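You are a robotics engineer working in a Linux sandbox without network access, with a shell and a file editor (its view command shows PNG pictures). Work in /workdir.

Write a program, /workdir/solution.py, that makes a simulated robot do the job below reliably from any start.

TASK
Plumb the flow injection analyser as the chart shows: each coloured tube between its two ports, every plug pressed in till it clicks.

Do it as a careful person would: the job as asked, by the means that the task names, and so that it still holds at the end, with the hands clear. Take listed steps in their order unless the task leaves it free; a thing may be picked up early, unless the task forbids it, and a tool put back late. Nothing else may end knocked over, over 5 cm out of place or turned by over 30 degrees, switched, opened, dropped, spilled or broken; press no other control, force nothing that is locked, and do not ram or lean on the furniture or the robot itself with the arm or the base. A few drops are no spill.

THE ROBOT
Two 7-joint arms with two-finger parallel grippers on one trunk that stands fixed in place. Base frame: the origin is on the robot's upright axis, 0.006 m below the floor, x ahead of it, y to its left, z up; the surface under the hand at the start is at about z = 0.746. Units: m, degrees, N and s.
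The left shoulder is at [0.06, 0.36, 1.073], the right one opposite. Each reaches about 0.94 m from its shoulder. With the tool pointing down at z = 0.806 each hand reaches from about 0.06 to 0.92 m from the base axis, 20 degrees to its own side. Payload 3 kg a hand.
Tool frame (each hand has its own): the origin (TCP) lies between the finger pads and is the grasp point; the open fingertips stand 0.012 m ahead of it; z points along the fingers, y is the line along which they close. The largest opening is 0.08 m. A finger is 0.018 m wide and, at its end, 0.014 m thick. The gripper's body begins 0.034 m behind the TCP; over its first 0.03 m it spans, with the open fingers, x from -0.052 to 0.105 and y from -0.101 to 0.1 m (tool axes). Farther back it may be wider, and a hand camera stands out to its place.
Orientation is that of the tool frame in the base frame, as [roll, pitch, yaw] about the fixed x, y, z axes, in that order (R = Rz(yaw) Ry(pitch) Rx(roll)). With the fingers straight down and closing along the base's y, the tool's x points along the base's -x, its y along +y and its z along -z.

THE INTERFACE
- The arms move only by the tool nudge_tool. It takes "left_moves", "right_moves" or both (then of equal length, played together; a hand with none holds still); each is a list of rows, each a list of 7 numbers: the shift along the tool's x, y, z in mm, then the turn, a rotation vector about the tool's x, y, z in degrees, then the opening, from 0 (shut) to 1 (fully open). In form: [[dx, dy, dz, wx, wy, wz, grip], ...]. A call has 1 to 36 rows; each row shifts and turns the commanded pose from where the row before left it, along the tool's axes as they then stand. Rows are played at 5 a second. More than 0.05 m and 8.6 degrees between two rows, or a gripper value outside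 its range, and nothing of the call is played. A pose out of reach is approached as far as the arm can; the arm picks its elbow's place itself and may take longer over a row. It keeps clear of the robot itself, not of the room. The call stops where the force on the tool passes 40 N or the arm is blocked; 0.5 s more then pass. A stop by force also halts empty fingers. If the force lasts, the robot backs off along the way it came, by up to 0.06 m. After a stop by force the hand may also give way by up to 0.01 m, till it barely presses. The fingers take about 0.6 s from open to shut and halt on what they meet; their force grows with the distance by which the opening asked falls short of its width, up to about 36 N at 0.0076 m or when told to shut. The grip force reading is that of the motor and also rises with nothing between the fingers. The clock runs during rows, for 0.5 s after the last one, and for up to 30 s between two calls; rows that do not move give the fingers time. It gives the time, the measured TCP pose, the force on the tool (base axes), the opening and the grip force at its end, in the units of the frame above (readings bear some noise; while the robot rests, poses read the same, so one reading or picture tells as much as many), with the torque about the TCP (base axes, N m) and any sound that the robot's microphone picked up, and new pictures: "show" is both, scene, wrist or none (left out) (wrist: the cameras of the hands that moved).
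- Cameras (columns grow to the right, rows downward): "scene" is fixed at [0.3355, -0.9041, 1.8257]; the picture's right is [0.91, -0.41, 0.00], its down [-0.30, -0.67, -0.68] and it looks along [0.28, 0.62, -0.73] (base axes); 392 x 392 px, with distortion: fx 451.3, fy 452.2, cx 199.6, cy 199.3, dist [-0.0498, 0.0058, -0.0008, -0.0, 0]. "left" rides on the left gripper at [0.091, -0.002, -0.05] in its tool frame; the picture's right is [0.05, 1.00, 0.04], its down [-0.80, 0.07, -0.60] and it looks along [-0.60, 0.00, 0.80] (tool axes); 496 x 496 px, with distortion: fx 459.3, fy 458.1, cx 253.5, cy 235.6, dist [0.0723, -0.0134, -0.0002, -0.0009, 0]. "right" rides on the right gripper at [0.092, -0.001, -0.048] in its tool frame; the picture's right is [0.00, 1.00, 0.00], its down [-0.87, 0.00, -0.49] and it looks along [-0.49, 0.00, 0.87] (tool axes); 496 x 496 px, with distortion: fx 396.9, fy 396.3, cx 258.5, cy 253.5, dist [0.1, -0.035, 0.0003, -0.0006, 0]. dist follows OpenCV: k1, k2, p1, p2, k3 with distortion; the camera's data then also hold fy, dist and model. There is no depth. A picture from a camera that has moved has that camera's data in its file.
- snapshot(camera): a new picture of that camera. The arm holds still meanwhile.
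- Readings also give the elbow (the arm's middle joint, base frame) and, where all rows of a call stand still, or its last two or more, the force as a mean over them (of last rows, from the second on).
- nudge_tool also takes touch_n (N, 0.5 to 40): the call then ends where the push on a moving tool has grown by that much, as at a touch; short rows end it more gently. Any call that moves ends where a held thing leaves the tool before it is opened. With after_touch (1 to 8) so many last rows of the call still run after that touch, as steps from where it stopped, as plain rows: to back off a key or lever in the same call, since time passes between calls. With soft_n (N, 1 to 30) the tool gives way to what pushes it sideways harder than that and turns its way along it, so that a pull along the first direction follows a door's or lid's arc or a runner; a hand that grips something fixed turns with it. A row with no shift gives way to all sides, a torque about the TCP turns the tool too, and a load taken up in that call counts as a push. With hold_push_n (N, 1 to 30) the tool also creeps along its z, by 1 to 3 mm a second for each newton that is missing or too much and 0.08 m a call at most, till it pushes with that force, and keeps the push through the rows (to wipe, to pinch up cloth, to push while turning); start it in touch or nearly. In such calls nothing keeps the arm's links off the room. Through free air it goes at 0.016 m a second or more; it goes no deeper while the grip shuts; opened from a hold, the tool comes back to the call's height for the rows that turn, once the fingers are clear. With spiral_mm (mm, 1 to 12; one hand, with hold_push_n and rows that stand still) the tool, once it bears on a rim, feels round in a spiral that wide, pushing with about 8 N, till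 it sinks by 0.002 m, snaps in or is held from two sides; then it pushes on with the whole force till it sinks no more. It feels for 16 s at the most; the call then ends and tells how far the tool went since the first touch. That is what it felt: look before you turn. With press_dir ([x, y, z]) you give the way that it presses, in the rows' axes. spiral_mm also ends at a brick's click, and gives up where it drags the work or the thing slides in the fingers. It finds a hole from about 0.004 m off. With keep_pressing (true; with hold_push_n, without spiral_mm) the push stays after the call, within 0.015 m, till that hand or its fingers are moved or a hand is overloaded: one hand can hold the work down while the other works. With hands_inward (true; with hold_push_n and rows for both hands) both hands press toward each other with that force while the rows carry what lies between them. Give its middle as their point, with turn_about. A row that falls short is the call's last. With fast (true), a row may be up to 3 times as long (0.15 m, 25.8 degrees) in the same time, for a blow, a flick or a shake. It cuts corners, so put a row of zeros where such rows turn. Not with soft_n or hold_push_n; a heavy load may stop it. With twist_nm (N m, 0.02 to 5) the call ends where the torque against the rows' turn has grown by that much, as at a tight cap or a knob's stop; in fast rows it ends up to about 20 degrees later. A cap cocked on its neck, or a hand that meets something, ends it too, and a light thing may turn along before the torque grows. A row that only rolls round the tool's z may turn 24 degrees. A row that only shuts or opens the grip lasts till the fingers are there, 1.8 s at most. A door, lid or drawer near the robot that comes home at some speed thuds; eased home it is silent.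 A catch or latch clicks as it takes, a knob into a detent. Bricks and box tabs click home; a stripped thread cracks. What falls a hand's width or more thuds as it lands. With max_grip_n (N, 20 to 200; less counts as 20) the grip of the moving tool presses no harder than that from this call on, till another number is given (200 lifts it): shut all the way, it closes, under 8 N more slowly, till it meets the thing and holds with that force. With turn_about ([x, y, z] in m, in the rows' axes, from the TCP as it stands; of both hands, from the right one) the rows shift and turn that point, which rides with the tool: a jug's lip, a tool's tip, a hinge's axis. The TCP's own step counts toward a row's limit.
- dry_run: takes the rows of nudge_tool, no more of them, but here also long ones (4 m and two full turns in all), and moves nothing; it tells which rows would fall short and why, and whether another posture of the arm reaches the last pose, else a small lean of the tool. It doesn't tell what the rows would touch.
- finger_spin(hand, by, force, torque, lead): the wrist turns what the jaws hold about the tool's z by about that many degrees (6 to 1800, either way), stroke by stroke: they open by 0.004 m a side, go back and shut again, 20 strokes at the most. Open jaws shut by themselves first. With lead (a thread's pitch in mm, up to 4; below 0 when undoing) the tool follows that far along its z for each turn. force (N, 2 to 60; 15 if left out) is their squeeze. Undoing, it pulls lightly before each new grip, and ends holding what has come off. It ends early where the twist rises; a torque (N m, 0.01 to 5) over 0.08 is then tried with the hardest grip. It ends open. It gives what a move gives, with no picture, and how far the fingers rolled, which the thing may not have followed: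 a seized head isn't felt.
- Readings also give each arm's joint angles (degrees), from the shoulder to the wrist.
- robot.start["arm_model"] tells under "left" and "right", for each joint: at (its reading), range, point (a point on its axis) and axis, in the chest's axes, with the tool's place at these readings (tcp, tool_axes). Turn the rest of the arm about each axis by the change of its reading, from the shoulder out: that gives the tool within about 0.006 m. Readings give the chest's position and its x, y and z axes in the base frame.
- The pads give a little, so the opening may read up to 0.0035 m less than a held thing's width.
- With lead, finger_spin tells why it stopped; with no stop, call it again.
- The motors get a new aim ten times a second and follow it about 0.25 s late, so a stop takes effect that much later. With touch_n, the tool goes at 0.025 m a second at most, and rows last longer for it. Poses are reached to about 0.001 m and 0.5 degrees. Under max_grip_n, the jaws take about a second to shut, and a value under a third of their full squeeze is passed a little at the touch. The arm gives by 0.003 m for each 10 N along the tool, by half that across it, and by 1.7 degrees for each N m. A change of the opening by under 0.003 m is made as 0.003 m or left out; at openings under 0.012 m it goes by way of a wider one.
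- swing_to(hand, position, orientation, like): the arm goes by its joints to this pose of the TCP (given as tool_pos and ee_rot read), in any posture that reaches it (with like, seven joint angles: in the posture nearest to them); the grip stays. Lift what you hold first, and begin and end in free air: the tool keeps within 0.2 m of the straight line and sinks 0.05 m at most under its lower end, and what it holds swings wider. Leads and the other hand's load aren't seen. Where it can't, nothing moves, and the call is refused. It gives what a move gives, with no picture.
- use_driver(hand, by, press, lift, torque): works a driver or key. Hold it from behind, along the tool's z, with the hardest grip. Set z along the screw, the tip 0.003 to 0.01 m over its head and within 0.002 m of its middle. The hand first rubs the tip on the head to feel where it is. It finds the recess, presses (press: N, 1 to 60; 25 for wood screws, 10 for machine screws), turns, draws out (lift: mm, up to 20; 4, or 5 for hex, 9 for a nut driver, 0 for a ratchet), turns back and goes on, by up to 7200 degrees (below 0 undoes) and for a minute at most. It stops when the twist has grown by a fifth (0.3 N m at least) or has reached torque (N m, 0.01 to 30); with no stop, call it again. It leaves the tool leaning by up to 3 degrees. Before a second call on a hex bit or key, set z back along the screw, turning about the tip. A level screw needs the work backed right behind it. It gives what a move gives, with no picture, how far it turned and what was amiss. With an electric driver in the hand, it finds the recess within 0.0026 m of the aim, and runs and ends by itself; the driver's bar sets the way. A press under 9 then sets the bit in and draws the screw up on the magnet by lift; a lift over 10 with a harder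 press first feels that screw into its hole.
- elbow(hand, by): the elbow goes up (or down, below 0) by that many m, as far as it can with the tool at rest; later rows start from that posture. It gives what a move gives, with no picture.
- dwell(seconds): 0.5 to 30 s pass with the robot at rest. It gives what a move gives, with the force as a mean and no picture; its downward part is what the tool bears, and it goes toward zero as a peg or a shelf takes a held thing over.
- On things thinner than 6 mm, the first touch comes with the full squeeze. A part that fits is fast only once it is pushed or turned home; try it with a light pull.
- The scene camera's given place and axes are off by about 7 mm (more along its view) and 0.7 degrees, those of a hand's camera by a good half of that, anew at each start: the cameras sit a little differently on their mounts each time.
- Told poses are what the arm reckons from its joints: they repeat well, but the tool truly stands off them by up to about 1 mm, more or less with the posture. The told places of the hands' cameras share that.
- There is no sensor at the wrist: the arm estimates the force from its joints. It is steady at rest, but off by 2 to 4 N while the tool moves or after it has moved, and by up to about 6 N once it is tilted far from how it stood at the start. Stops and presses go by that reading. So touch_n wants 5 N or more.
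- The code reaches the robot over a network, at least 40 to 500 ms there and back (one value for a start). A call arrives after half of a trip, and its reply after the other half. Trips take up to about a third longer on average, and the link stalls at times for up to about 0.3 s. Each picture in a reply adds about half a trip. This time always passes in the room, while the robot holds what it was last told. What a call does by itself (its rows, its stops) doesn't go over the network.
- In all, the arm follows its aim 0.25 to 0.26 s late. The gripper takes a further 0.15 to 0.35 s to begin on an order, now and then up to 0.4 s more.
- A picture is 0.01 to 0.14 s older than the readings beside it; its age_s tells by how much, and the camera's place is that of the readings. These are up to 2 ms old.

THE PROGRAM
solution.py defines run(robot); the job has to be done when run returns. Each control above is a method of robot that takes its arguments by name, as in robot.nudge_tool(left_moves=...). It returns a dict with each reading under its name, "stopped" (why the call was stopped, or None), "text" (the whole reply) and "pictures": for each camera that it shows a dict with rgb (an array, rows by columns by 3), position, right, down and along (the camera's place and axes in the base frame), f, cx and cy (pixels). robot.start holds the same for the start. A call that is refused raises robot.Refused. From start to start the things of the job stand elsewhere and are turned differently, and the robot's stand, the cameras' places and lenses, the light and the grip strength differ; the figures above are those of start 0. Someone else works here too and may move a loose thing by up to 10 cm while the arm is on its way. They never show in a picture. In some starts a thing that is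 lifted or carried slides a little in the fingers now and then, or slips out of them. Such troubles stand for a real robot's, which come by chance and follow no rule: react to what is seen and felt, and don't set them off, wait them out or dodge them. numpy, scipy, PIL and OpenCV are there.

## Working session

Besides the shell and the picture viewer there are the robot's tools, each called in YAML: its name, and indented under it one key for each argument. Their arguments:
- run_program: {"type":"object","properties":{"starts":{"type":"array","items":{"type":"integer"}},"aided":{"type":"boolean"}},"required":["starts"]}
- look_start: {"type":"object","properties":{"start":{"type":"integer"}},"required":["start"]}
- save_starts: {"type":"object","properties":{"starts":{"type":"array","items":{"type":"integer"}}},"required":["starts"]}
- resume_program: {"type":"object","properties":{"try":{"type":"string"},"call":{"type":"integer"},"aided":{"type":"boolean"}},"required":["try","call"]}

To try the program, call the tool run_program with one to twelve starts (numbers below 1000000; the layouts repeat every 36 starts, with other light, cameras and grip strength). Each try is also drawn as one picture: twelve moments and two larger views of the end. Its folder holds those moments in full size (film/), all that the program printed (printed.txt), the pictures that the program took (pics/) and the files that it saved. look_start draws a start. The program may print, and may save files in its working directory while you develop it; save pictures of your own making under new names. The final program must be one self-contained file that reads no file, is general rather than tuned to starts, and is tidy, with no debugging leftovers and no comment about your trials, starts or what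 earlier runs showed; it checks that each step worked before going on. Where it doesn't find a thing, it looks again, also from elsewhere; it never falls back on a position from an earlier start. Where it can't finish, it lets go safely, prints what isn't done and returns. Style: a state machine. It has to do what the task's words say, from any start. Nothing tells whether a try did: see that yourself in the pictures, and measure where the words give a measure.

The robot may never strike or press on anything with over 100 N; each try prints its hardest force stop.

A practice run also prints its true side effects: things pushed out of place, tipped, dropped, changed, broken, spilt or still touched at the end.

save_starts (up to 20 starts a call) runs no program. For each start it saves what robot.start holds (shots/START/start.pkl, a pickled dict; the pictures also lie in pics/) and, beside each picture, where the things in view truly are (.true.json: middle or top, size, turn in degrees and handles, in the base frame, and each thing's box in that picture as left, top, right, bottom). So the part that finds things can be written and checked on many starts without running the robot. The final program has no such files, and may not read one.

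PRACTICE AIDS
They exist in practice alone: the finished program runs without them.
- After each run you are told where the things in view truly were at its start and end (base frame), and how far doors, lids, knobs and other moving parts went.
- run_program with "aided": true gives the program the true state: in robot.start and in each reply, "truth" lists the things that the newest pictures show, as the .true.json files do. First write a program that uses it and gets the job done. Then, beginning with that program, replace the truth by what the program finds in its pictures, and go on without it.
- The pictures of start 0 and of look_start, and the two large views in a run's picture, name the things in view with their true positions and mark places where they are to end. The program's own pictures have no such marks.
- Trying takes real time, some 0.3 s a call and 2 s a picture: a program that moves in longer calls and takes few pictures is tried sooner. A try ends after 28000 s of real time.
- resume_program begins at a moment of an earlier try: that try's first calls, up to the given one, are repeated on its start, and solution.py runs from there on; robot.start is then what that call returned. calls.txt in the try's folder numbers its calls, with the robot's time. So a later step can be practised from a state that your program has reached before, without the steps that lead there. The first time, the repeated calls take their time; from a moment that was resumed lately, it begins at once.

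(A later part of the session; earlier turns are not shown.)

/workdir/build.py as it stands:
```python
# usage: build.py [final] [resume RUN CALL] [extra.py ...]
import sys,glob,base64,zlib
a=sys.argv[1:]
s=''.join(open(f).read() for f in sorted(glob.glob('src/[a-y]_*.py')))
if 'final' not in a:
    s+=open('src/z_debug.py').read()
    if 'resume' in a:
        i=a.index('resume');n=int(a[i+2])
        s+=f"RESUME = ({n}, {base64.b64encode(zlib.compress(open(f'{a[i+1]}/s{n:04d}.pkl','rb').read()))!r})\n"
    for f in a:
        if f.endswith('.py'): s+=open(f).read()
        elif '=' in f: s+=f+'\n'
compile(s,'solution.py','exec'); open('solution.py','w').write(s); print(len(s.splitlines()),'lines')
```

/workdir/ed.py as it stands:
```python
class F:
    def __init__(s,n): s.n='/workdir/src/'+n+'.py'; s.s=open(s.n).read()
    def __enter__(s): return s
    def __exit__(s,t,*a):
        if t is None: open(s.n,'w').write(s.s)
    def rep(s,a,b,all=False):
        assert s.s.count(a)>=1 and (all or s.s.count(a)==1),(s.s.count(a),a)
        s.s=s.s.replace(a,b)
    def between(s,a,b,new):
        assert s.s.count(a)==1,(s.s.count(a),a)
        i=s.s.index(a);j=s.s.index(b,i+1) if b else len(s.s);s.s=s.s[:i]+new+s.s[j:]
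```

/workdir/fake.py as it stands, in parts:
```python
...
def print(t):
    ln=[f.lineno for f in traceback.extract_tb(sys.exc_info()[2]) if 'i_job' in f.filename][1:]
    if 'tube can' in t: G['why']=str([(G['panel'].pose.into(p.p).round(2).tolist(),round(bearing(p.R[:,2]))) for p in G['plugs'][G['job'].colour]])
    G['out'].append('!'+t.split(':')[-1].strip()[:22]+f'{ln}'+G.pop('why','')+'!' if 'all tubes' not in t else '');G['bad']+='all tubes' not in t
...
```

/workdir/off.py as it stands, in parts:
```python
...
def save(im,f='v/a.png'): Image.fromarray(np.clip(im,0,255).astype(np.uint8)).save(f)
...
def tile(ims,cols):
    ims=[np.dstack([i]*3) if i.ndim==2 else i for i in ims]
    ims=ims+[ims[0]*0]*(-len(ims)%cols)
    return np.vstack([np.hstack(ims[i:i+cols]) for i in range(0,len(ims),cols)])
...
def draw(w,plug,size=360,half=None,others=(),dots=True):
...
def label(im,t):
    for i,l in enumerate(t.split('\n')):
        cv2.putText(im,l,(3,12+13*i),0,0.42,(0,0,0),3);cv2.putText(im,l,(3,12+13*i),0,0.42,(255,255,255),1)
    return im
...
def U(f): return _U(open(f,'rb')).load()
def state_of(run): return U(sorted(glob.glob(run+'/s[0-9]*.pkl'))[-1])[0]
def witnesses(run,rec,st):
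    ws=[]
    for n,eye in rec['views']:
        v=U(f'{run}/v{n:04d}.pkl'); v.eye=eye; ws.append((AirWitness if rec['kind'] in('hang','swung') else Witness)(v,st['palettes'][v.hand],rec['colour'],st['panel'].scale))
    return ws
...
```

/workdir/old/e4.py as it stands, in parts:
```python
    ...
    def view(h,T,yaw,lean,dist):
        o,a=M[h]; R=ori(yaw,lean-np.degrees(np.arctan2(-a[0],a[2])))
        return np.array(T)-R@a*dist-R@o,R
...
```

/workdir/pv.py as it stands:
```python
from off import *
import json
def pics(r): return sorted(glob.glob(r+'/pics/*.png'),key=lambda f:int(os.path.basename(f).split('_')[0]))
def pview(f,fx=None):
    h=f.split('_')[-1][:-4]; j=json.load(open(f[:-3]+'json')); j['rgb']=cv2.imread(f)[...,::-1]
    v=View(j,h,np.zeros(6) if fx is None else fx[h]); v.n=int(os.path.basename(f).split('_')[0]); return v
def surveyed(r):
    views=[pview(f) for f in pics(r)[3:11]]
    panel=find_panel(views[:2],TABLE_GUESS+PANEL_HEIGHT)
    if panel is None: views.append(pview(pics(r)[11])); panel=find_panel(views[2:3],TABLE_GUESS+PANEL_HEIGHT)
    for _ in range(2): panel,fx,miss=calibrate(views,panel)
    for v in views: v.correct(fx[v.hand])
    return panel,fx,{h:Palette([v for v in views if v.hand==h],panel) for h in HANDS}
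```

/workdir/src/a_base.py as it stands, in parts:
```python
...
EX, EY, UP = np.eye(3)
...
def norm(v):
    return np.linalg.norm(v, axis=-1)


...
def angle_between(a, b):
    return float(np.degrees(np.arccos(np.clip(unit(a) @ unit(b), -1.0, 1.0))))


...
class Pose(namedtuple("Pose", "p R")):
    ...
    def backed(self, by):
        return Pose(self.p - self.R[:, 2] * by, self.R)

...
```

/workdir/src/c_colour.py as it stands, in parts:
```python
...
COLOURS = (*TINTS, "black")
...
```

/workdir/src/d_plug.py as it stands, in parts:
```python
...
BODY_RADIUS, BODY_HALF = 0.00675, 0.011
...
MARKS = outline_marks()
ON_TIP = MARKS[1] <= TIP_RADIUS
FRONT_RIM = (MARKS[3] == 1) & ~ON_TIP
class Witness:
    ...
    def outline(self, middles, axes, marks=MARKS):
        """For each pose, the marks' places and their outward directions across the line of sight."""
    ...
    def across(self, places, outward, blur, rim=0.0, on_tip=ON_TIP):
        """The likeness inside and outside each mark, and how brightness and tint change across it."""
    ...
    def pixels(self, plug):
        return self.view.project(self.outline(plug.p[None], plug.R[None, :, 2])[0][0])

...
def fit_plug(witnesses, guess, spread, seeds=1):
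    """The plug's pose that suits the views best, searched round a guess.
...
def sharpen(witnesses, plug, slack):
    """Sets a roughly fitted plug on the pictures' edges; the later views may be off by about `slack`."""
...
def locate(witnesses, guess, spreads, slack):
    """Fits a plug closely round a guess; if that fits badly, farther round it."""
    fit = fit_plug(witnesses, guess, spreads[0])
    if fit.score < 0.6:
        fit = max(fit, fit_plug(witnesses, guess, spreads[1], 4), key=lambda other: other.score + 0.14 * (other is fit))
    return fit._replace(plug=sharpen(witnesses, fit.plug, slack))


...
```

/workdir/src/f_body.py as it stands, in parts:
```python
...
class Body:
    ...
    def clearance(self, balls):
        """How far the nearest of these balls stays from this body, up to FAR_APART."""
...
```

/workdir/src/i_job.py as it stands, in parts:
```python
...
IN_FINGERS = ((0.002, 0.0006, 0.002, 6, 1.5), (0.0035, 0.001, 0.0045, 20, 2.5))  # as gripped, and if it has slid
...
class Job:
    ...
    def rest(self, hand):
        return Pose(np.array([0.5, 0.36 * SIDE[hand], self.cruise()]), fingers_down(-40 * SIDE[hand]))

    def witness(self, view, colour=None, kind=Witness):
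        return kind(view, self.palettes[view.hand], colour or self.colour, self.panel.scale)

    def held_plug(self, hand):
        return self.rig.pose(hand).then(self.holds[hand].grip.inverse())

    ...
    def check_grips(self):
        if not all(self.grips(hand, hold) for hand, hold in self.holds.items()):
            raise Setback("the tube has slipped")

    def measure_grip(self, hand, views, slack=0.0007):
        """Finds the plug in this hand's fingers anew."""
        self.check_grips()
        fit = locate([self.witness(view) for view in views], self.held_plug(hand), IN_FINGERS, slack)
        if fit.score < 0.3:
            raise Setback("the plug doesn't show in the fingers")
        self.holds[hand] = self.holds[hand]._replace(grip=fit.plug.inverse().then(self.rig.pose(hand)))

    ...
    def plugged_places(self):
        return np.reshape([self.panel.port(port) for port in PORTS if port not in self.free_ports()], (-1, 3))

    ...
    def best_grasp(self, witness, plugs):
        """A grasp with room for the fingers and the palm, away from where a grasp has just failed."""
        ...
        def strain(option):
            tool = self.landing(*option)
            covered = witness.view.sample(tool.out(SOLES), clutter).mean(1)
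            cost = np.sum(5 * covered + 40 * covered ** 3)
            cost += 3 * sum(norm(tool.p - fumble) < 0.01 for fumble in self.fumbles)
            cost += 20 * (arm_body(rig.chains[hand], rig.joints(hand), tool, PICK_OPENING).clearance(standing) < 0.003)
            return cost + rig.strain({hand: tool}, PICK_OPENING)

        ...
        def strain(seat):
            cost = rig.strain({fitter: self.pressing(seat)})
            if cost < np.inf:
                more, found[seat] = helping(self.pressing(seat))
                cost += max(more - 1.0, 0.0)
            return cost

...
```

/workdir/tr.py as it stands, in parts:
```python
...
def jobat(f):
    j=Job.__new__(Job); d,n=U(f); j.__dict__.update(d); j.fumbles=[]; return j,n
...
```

```bash
cd /workdir && PYTHONPATH=. python - <<'E'
from ed import F
with F('d_plug') as f:
    f.rep("FRONT_RIM = (MARKS[3] == 1) & ~ON_TIP\n","FRONT_RIM, REAR_RIM = (MARKS[3] == 1) & ~ON_TIP, MARKS[3] == -1\n")
    f.between('''    def judge(self, middles, axes, blur):
        """For each pose''','''    def pixels(''','''    def on_body(self, inner, outer, contrast, tint):
        if self.black:
            return np.tanh((np.maximum(contrast, -0.5 * contrast) + tint) / 0.35) * (0.3 + 0.7 * inner[..., 0])
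        return inner[..., 0] - outer[..., 0]

    def near_rim(self, middles, axes, face, blur, rim=0.0):
        """The scores of a face's marks if that face is so glossy that the colour ends at its near rim."""
        places, inward = self.outline(middles, axes, MARKS[:, face] * np.c_[[1, 1, -1, 1]])
        return self.on_body(*self.across(places, -inward, blur, rim, ON_TIP[face]))

    def judge(self, middles, axes, blur):
        """For each pose and mark, how much the picture changes across the outline as it should."""
        inner, outer, contrast, tint = self.across(*self.outline(middles, axes), blur)
        tip = (1 - inner[..., 0]) * np.maximum(np.tanh(np.abs(contrast) / 0.35), outer[..., 0])
        if self.black:
            light = inner[..., 1:].mean(-1)
            paler = np.clip((light - light[:, ~ON_TIP].mean(1, keepdims=True) - 0.15) / 0.45, 0, 1)
            tip = paler * np.tanh(np.abs(contrast) / 0.25) * 1.3 - 0.3
        return np.where(ON_TIP, tip, self.on_body(inner, outer, contrast, tint))

''')
    f.between('class AirWitness(Witness):','def fit_plug(','''class RearWitness(Witness):
    """For a plug seen from behind, whose rear face may mirror the lights."""

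    def judge(self, middles, axes, blur):
        scores = super().judge(middles, axes, blur)
        scores[:, REAR_RIM] = np.maximum(scores[:, REAR_RIM], self.near_rim(middles, axes, REAR_RIM, blur))
        return scores


class AirWitness(Witness):
    """For a hanging plug, whose front face may mirror the floor."""

    def on_body(self, inner, outer, contrast, tint):
        if self.black:
            return super().on_body(inner, outer, contrast, tint)
        edge = np.tanh((np.maximum(contrast, -0.5 * contrast) + tint) / 0.35)
        return 0.7 * inner[..., 0] + 0.3 * edge * np.tanh(4 * inner[..., 0]) - 1.1 * outer[..., 0]

    def judge(self, middles, axes, blur):
        if self.black:
            return super().judge(middles, axes, blur)
        inner, outer, contrast, tint = self.across(*self.outline(middles, axes), blur, 0.0005)
        tip = (1 - inner[..., 0]) * np.maximum(np.tanh((np.abs(contrast) + tint) / 0.25), 0.8 * outer[..., 0])
        scores = np.where(ON_TIP, tip, self.on_body(inner, outer, contrast, tint))
        mirrored = self.near_rim(middles, axes, FRONT_RIM, blur, 0.0005)
        scores[:, FRONT_RIM] = np.maximum(scores[:, FRONT_RIM], 0.9 * mirrored)
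        return scores


''')
with F('i_job') as f:
    f.rep("def measure_grip(self, hand, views, slack=0.0007):","def measure_grip(self, hand, views, slack=0.0007, kind=Witness):")
    f.rep("fit = locate([self.witness(view) for view in views], self.held_plug(hand)","fit = locate([self.witness(view, kind=kind) for view in views], self.held_plug(hand)")
    f.rep("self.measure_grip(self.plan.helper, views)","self.measure_grip(self.plan.helper, views, kind=RearWitness)")
E
cat > to.py <<'E'
from off import *
import multiprocessing as mp
def one(r):
    out=[];fs=U(r+'/fits.pkl'); st=state_of(r)
    for i,rec in enumerate(fs):
        if rec['state']!='hand_over' or len(rec['views'])!=1: continue
        two=fs[i+1] if i+1<len(fs) and fs[i+1]['state']=='hand_over' and len(fs[i+1]['views'])==2 else None
        g=rec['guess']; new=g; row=[]
        for x in (rec,two):
            if x is None: break
            ws=[RearWitness(w.view,st['palettes'][w.view.hand],x['colour'],st['panel'].scale) for w in witnesses(r,x,st)]
            f=locate(ws,new,IN_FINGERS,.0007); new=f.plug
            tr=min([t for t in (ws[0].view.truth or []) if t['name'].startswith(x['colour']+' l') and norm(t['centre']-g.p)<.02],key=lambda t:norm(t['centre']-g.p),default=None)
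            row.append([(angle_between(q.plug.R[:,2],g.R[:,2]),1000*norm(q.plug.p-g.p),q.score,np.nan if tr is None else 1000*norm(q.plug.backed(-.0015).p-tr['centre'])) for q in (x['fit'],f)])
        out.append((r[5:],i,rec['colour'],np.array(row)))
    return out
if __name__=='__main__':
    with mp.Pool(2) as p: R=sum(p.map(one,sorted(glob.glob('runs/02[036]_start*')),1),[])
    for c in COLOURS:
        for k in (0,1):
            A=np.array([x[3][k] for x in R if x[2]==c and len(x[3])>k]); print(c,k,len(A),'old',np.nanmean(A[:,0],0).round(2),'new',np.nanmean(A[:,1],0).round(2),'>7deg',(A[...,0]>7).sum(0))
    for x in R:
        if np.abs(x[3][:,0,0]-x[3][:,1,0]).max()>4: print(*x[:3],x[3][...,0].round().tolist(),x[3][...,2].round(2).tolist())
E
time OMP_NUM_THREADS=1 OPENBLAS_NUM_THREADS=1 timeout 570 python -W ignore to.py
```

```text
red 0 61 old [3.42 4.17 0.86 4.09] new [3.42 4.17 0.86 4.09] >7deg [1 1]
red 1 60 old [1.97 1.41 0.86 1.03] new [1.98 1.4  0.86 1.02] >7deg [0 0]
orange 0 63 old [3.07 4.86 0.77 4.83] new [3.07 4.86 0.77 4.83] >7deg [0 0]
orange 1 63 old [2.19 1.42 0.78 1.17] new [2.24 1.41 0.78 1.19] >7deg [0 0]
yellow 0 63 old [3.12 5.25 0.78 5.11] new [3.12 5.25 0.78 5.11] >7deg [1 1]
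yellow 1 63 old [2.69 1.53 0.8  1.14] new [2.71 1.55 0.8  1.16] >7deg [4 4]
green 0 62 old [2.85 3.47 0.88 3.24] new [2.85 3.46 0.88 3.24] >7deg [3 3]
green 1 62 old [2.25 1.49 0.86 0.94] new [2.25 1.49 0.86 0.95] >7deg [4 4]
blue 0 62 old [2.54 2.85 0.88 2.68] new [2.54 2.84 0.88 2.68] >7deg [3 3]
blue 1 61 old [1.9  1.49 0.89 1.14] new [1.87 1.48 0.89 1.14] >7deg [1 1]
purple 0 62 old [3.07 3.92 0.92 3.48] new [3.07 3.92 0.92 3.48] >7deg [1 1]
purple 1 61 old [2.2  1.51 0.88 0.96] new [2.21 1.51 0.88 0.99] >7deg [1 1]
black 0 75 old [4.47 1.67 0.9   nan] new [3.63 1.54 0.91  nan] >7deg [18 12]
black 1 62 old [2.94 1.46 0.91 1.01] new [2.54 1.47 0.91 1.01] >7deg [7 6]
020_start15 79 black [[3.0, 3.0], [6.0, 2.0]] [[0.95, 0.95], [0.95, 0.94]]
020_start18 85 black [[3.0, 3.0], [8.0, 1.0]] [[0.99, 0.99], [0.91, 0.91]]
020_start22 88 black [[2.0, 2.0], [7.0, 2.0]] [[0.85, 0.85], [0.93, 0.88]]
026_start33 99 black [[12.0, 2.0]] [[0.71, 0.76]]
026_start33 116 black [[11.0, 3.0], [3.0, 1.0]] [[0.62, 0.74], [0.72, 0.85]]
026_start60 112 black [[13.0, 2.0]] [[0.63, 0.79]]
026_start60 119 black [[14.0, 2.0]] [[0.64, 0.8]]
026_start60 124 black [[16.0, 7.0]] [[0.59, 0.66]]
026_start60 145 black [[10.0, 2.0], [6.0, 1.0]] [[0.72, 0.78], [0.73, 0.81]]
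real	1m37.848s
user	3m3.774s
sys	0m2.086s
```

```bash
cd /workdir && cat > tv.py <<'E'
from off import *
ims=[]
for run in sorted(glob.glob('runs/02[036]_start*')):
    F=U(run+'/fits.pkl');st=state_of(run)
    for k,rec in enumerate(F):
        if rec['state']!='hand_over' or rec['colour']!='black' or len(rec['views'])>1: continue
        w=witnesses(run,rec,st)[0]; w.__class__=RearWitness; g=rec['guess']
        f0=fit_plug([w],g,IN_FINGERS[0]); f=locate([w],g,IN_FINGERS,.0007); a=angle_between(f.plug.R[:,2],g.R[:,2])
        if a>7: ims.append(label(draw(w,f.plug,260,others=[g]),f'{run[5:]} {k}\nrough {angle_between(f0.plug.R[:,2],g.R[:,2]):.0f} {f0.score:.2f} end {a:.0f} {f.score:.2f}'))
save(tile(ims,6))
E
python tv.py
```

```text
(no output)
```

View /workdir/v/a.png

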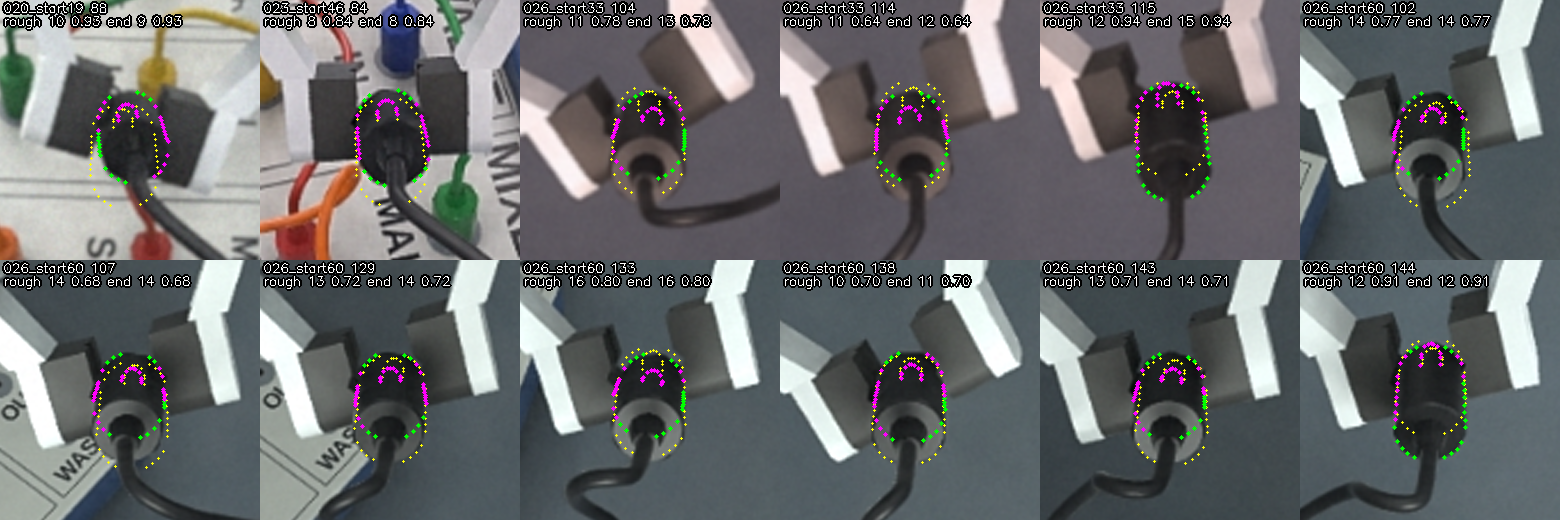

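```bash
cd /workdir && cat > tv.py <<'E'
from off import *
class G(Witness):
    def judge(self, middles, axes, blur):
        scores = super().judge(middles, axes, blur)
        scores[:, REAR_RIM] = self.near_rim(middles, axes, REAR_RIM, min(blur,float(sys.argv[1])))
        return scores
ims=[];rest=[]
for run in sorted(glob.glob('runs/02[036]_start*')):
    F=U(run+'/fits.pkl');st=state_of(run)
    for k,rec in enumerate(F):
        if rec['state']!='hand_over' or rec['colour']!='black' or len(rec['views'])>1: continue
        w=witnesses(run,rec,st)[0]; g=rec['guess']; o=[]
        for c in (Witness,G):
            w.__class__=c; f0=fit_plug([w],g,IN_FINGERS[0]); p=sharpen([w],f0.plug,.0007)
            o+=[angle_between(f0.plug.R[:,2],g.R[:,2]),angle_between(p.R[:,2],g.R[:,2]),100*f0.score]
        if o[1]>7 or o[5]>o[2]-10: print(run[5:],k,np.round(o))
        else: rest.append(o)
print(len(rest),np.mean(rest,0).round())
E
python tv.py 0.0012
```

```text
020_start19 88 [10.  9. 93. 14.  9. 84.]
020_start21 77 [ 6.  1. 81.  1.  1. 75.]
023_start45 89 [ 5.  3. 92. 11.  8. 83.]
023_start46 84 [ 8.  9. 84.  2.  1. 67.]
026_start33 99 [12. 12. 71.  2.  2. 76.]
026_start33 104 [11. 13. 74.  1.  2. 81.]
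026_start33 114 [15. 15. 65.  3.  3. 73.]
026_start33 115 [12. 15. 94. 11.  9. 80.]
026_start33 116 [ 9. 11. 62.  2.  4. 70.]
026_start60 102 [15. 15. 80.  1.  1. 82.]
026_start60 107 [14. 15. 66.  1.  2. 81.]
026_start60 112 [10. 13. 63.  2.  1. 79.]
026_start60 119 [14. 14. 64.  2.  2. 78.]
026_start60 124 [15. 16. 59.  4.  7. 66.]
026_start60 129 [13. 13. 67.  0.  1. 77.]
026_start60 133 [15. 16. 74.  3.  1. 82.]
026_start60 138 [10. 12. 66.  3.  1. 76.]
026_start60 143 [13. 14. 66.  1.  0. 81.]
026_start60 144 [12. 12. 91. 12. 13. 76.]
026_start60 145 [11. 10. 72.  2.  2. 78.]
55 [ 3.  2. 95.  4.  2. 75.]
```

```bash
cd /workdir && PYTHONPATH=. python - <<'E'
from ed import F
with F('d_plug') as f:
    f.between('class RearWitness(Witness):','class AirWitness','''class GlossWitness(Witness):
    """For a black plug seen from behind, supposing that its rear face mirrors a light."""

    def judge(self, middles, axes, blur):
        scores = super().judge(middles, axes, blur)
        scores[:, REAR_RIM] = self.near_rim(middles, axes, REAR_RIM, min(blur, 0.0012))
        return scores


''')
with F('i_job') as f:
    f.between("    def measure_grip(","        if fit.score < 0.3:",'''    def measure_grip(self, hand, views, slack=0.0007, kinds=(Witness,)):
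        """Finds the plug in this hand's fingers anew, with whichever kind of witness suits each view."""
        self.check_grips()
        guess = self.held_plug(hand)
        juries = itertools.product(*([self.witness(view, kind=kind) for kind in kinds] for view in views))
        fit = max((locate(witnesses, guess, IN_FINGERS, slack) for witnesses in juries),
                  key=lambda fit: fit.score - angle_between(fit.plug.R[:, 2], guess.R[:, 2]) / 200)
''')
    f.rep("        self.measure_grip(self.plan.helper, views, kind=RearWitness)","""        kinds = (Witness, GlossWitness) if self.colour == "black" else (Witness,)
        self.measure_grip(self.plan.helper, views, kinds=kinds)""")
s=open('to.py').read()
s=s.replace("or len(rec['views'])!=1: continue","or len(rec['views'])!=1 or rec['colour']!='black': continue").replace("for c in COLOURS:","for c in ['black']:")
s=s.replace("ws=[RearWitness(w.view,st['palettes'][w.view.hand],x['colour'],st['panel'].scale) for w in witnesses(r,x,st)]","ws=witnesses(r,x,st); J=itertools.product(*([K(w.view,st['palettes'][w.view.hand],x['colour'],st['panel'].scale) for K in (Witness,GlossWitness)] for w in ws))")
s=s.replace("f=locate(ws,new,IN_FINGERS,.0007);","f=max((locate(j,new,IN_FINGERS,.0007) for j in J),key=lambda f:f.score-angle_between(f.plug.R[:,2],new.R[:,2])/200);")
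open('to.py','w').write(s)
E
OMP_NUM_THREADS=1 OPENBLAS_NUM_THREADS=1 timeout 570 python -W ignore to.py
cat > tv.py <<'E'
from pv import *
ims=[]
for s,ranges in ((35,((70,90),(785,830))),(30,((48,58),))):
    for f in pics(f'runs/024_start{s}'):
        n=int(os.path.basename(f).split('_')[0])
        if any(a<=n<=b for a,b in ranges): ims.append(label(cv2.resize(cv2.imread(f)[...,::-1].copy(),(300,300)),f'{s} {n}'))
save(tile(ims,6))
E
python tv.py
```

```text
black 0 75 old [4.47 1.67 0.9   nan] new [2.35 1.4  0.91  nan] >7deg [18  4]
black 1 62 old [2.94 1.46 0.91 1.01] new [2.38 1.46 0.91 0.97] >7deg [7 5]
020_start15 79 black [[3.0, 3.0], [6.0, 2.0]] [[0.95, 0.95], [0.95, 0.94]]
020_start18 85 black [[3.0, 3.0], [8.0, 1.0]] [[0.99, 0.99], [0.91, 0.91]]
020_start22 88 black [[2.0, 2.0], [7.0, 2.0]] [[0.85, 0.85], [0.93, 0.88]]
026_start33 99 black [[12.0, 2.0]] [[0.71, 0.76]]
026_start33 104 black [[13.0, 2.0]] [[0.74, 0.81]]
026_start33 114 black [[15.0, 3.0]] [[0.65, 0.73]]
026_start33 116 black [[11.0, 4.0], [3.0, 2.0]] [[0.62, 0.7], [0.72, 0.81]]
026_start60 102 black [[15.0, 1.0]] [[0.8, 0.82]]
026_start60 107 black [[15.0, 2.0]] [[0.66, 0.81]]
026_start60 112 black [[13.0, 1.0]] [[0.63, 0.79]]
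026_start60 119 black [[14.0, 2.0]] [[0.64, 0.78]]
026_start60 124 black [[16.0, 7.0]] [[0.59, 0.66]]
026_start60 129 black [[13.0, 1.0]] [[0.67, 0.77]]
026_start60 133 black [[16.0, 1.0]] [[0.74, 0.82]]
026_start60 138 black [[12.0, 1.0], [12.0, 2.0]] [[0.66, 0.76], [0.8, 0.76]]
026_start60 143 black [[14.0, 0.0]] [[0.66, 0.81]]
026_start60 145 black [[10.0, 2.0], [6.0, 1.0]] [[0.72, 0.78], [0.73, 0.79]]
```

View /workdir/v/a.png

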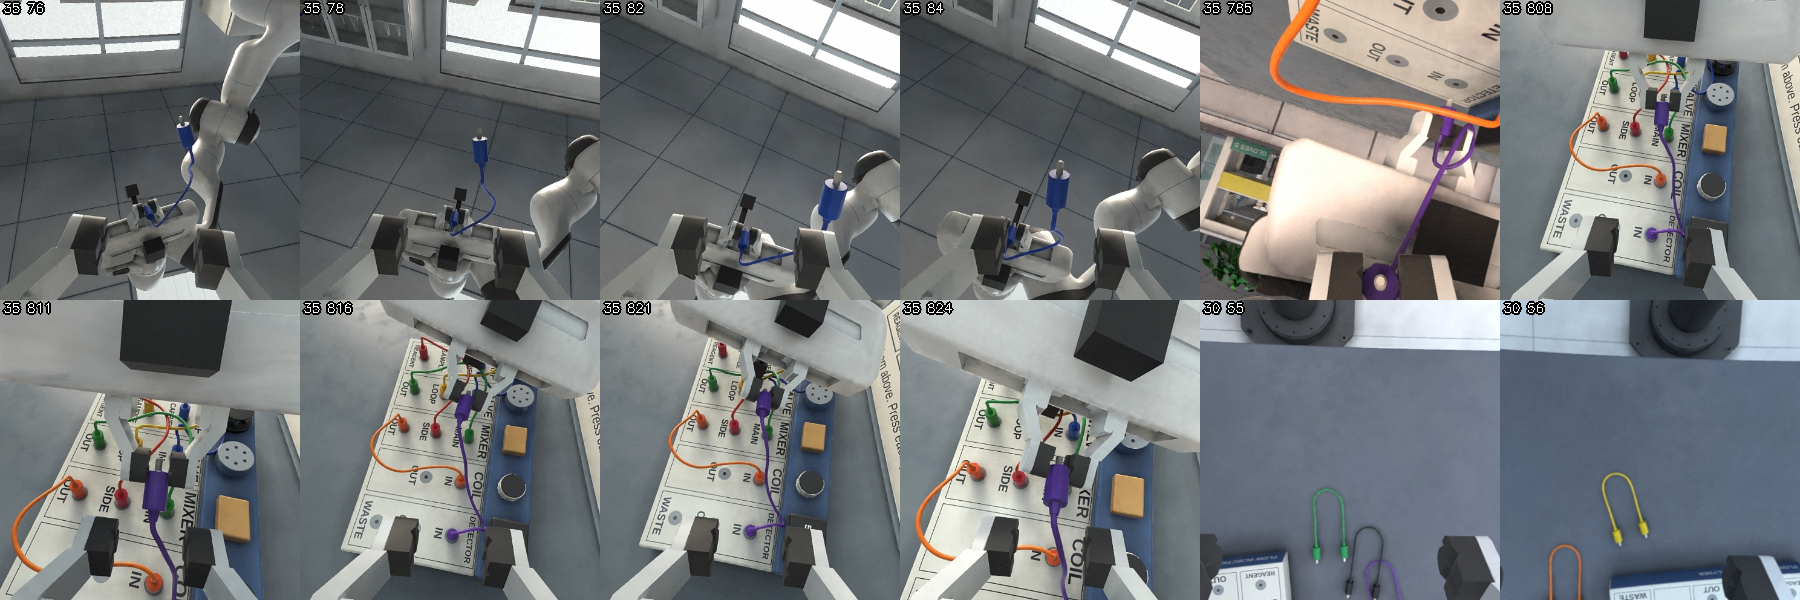

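```bash
cd /workdir && PYTHONPATH=. python - <<'E'
from ed import F
with F('i_job') as f:
    f.between("        standing = np.reshape(","\n        def strain(option):",'''        balls = [(*place + up * UP, BODY_RADIUS) for place in self.plugged_places() for up in (0.007, 0.015, 0.023)]
        # Of a lying plug only the core counts, as it rolls aside from a graze.
        balls = np.array(balls + [(*plug.backed(along).p, 0.002) for plug in plugs for along in (-0.008, 0.008)])
''')
    f.rep(".clearance(standing)",".clearance(balls)")
E
sed -n '/    def clutter/,/    def pick/p' src/i_job.py; cat > tq.py <<'E'
from tr import *
def two(r):
    fs=U(r+'/fits.pkl'); ss=sorted(glob.glob(r+'/s[0-9]*.pkl')); out=[]
    for a,b in zip(ss,ss[1:]):
        j,n=jobat(a)
        if n!='pick': continue
        recs=[x for x in fs if x['kind']=='lying' and int(a[-8:-4])<x['views'][0][0]<=int(b[-8:-4])]
        if not recs: continue
        recs=[x for x in recs if x['views'][0][0]==recs[-1]['views'][0][0]]; j2,n2=jobat(b); j.rig.whim=0
        was=next(iter(j2.holds.values())).kind if j2.holds else 'MISS'
        new=j.best_grasp(witnesses(r,recs[0],j.__dict__)[0],[x['fit'].plug for x in recs])[1].kind
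        if was!=new: out.append(f'{j.colour} {was}->{new}')
    return r[5:],out
if __name__=='__main__':
    with mp.Pool(2) as p:
        for r,o in p.map(two,sorted(glob.glob('runs/02[36]_start*')),1): o and print(r,o)
E
OMP_NUM_THREADS=1 OPENBLAS_NUM_THREADS=1 timeout 500 python tq.py; python tp.py | awk '$3<1'; python build.py x6.py
```

```text
    def clutter(self, witness):
        """A picture that is bright where this view shows a tube, a plug or a plug's white tip."""
        palette, rgb = self.palettes[witness.view.hand], witness.rgb
        around = cv2.medianBlur(rgb.mean(-1).astype(np.uint8), 25) + np.float32(1)
        tips = ndimage.maximum_filter(np.clip((rgb.mean(-1) / around - 1.3) / 0.2, 0, 1), 5)
        return np.max([tips, *(palette.likeness(rgb, colour, 0.65 * np.median(rgb)) for colour in COLOURS)], axis=0)

    def best_grasp(self, witness, plugs):
        """A grasp with room for the fingers and the palm, away from where a grasp has just failed."""
        rig, hand, clutter = self.rig, witness.view.hand, self.clutter(witness)
        balls = [(*place + up * UP, BODY_RADIUS) for place in self.plugged_places() for up in (0.007, 0.015, 0.023)]
        # Of a lying plug only the core counts, as it rolls aside from a graze.
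        balls = np.array(balls + [(*plug.backed(along).p, 0.002) for plug in plugs for along in (-0.008, 0.008)])

        def strain(option):
            tool = self.landing(*option)
            covered = witness.view.sample(tool.out(SOLES), clutter).mean(1)
            cost = np.sum(5 * covered + 40 * covered ** 3)
            cost += 3 * sum(norm(tool.p - fumble) < 0.01 for fumble in self.fumbles)
            cost += 20 * (arm_body(rig.chains[hand], rig.joints(hand), tool, PICK_OPENING).clearance(balls) < 0.003)
            return cost + rig.strain({hand: tool}, PICK_OPENING)

        options = [(cost + self.best_plan(hand, grasp[1]).cost, grasp) for cost, grasp in self.grasps(witness, plugs)]
        grasp = rig.cheapest(options, strain)[1]
        if grasp is None:
            raise Setback("the tube can't be reached")
        return grasp

    def pick(self):
026_start27 ['purple MISS->tube', 'black MISS->tube', 'black MISS->tube']
026_start30 ['blue MISS->tube', 'purple MISS->tube']
026_start32 ['black MISS->tube', 'black MISS->tube', 'black MISS->front', 'black body->front']
026_start33 ['yellow MISS->tube']
026_start60 ['red MISS->tube']
32 1024 0 tube s10 [0.553 0.302] yaw17
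32 1038 0 front s10 [0.612 0.299] yaw21
32 1109 0 front s10 [0.611 0.3  ] yaw22
32 1140 0 tube s10 [0.57  0.273] yaw37
30 571 0 front s10 [0.679 0.196] yaw20
30 584 0 front s5 [0.679 0.192] yaw3
33 585 0 front s5 [ 0.811 -0.262] yaw-46
2249 lines
```

```bash
cd /workdir && ls && ls runs | tail -20 && wc -l src/* solution.py && cat build.py && cat x6.py
```

```text
build.py
e1.py
ed.py
fake.py
fin.py
fin2.py
fk.sh
fs.sh
lg.py
me.py
mf.py
mont.py
mp.py
mr.py
mv.py
mz.py
off.py
old
pd.py
pics
pr.py
pv.py
runs
see.py
sheet.py
shots
solution.py
sq.py
src
start0
t1.py
t2.py
t27.py
t3.py
t32.py
t_an.py
t_b.py
t_b1.py
t_b2.py
t_comp.py
t_cr2.py
t_cross.py
t_dims.py
t_gap.py
t_grip.py
t_hang.py
t_ho.py
t_hook.py
t_kin.py
t_lay.py
t_lu.py
t_lying.py
t_null.py
t_ob.py
t_panel.py
t_pinch.py
t_pk.py
t_plan.py
t_press.py
t_press2.py
t_press3.py
t_reg.py
t_sh.py
t_v.py
tab.py
th.py
tl.py
to.py
tp.py
tq.py
tr.py
tv.py
v
vl.py
why.py
x1.py
x2.py
x3.py
x4.py
x5.py
x6.py
023_start50
023_start52
024_start24
024_start25
024_start26
024_start27
024_start28
024_start29
024_start30
024_start31
024_start32
024_start33
024_start34
024_start35
026_start27
026_start30
026_start32
026_start33
026_start60
026_start61
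   168 src/a_base.py
   156 src/b_panel.py
    88 src/c_colour.py
   315 src/d_plug.py
    78 src/e_kin.py
    93 src/f_body.py
   252 src/g_rig.py
   165 src/h_plan.py
   799 src/i_job.py
   108 src/z_debug.py
  2249 solution.py
  4471 total
# usage: build.py [final] [resume RUN CALL] [extra.py ...]
import sys,glob,base64,zlib
a=sys.argv[1:]
s=''.join(open(f).read() for f in sorted(glob.glob('src/[a-y]_*.py')))
if 'final' not in a:
    s+=open('src/z_debug.py').read()
    if 'resume' in a:
        i=a.index('resume');n=int(a[i+2])
        s+=f"RESUME = ({n}, {base64.b64encode(zlib.compress(open(f'{a[i+1]}/s{n:04d}.pkl','rb').read()))!r})\n"
    for f in a:
        if f.endswith('.py'): s+=open(f).read()
        elif '=' in f: s+=f+'\n'
compile(s,'solution.py','exec'); open('solution.py','w').write(s); print(len(s.splitlines()),'lines')
_pick = Job.pick
D['crowded'] = set()
def pick(self):
    rig = self.rig
    if self.colour not in D['crowded']:
        D['crowded'].add(self.colour)
        place = self.lying[self.colour]; hand = "left" if place[1] > 0 else "right"
        outward = bearing(place - rig.chains[hand].points[0])
        far = self.witness(self.view_of(hand, place, outward - 100 * SIDE[hand], 18, 0.32))
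        plugs = [fit.plug for fit in self.lying_plugs(far)]
        if len(plugs) == 2 and 0.03 < norm(plugs[0].p - plugs[1].p) < 0.055:
            mid = Pose((plugs[0].p + plugs[1].p) / 2, frame(unit((plugs[0].R[:, 2] + plugs[1].R[:, 2]) * [1, 1, 0]), UP))
            tool = self.landing(mid, Hold('body', cross_grip(0, 0), 0)).shifted(0.004 * UP)
            st = np.reshape([(*p + 0.02 * UP, 0.01) for p in self.plugged_places()], (-1, 4))
            if rig.strain({hand: tool}, 0.075) < 5 and arm_body(rig.chains[hand], rig.joints(hand), tool, 0.075).clearance(st) > 0.004:
                rig.asked[hand] = 0.075
                rig.travel({hand: tool.shifted(0.05 * UP)}, rig.floor + 0.19)
                with contextlib.suppress(Setback):
                    rig.move(hand, tool, touch_n=8)
                    w = (0.028, 0.034, 0.029, 0.04)[len(D['crowded']) % 4]
                    for x in (0.06, 0.05, 0.042, w): rig.jaws(hand, x)
                    rig.call('dwell', seconds=2.0)
                    for x in (w + 0.005, w + 0.012, 0.06): rig.jaws(hand, x)
                    log('CROWDED', self.colour, w)
                rig.move(hand, tool.shifted(0.06 * UP))
    return _pick(self)
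Job.pick = pick
```

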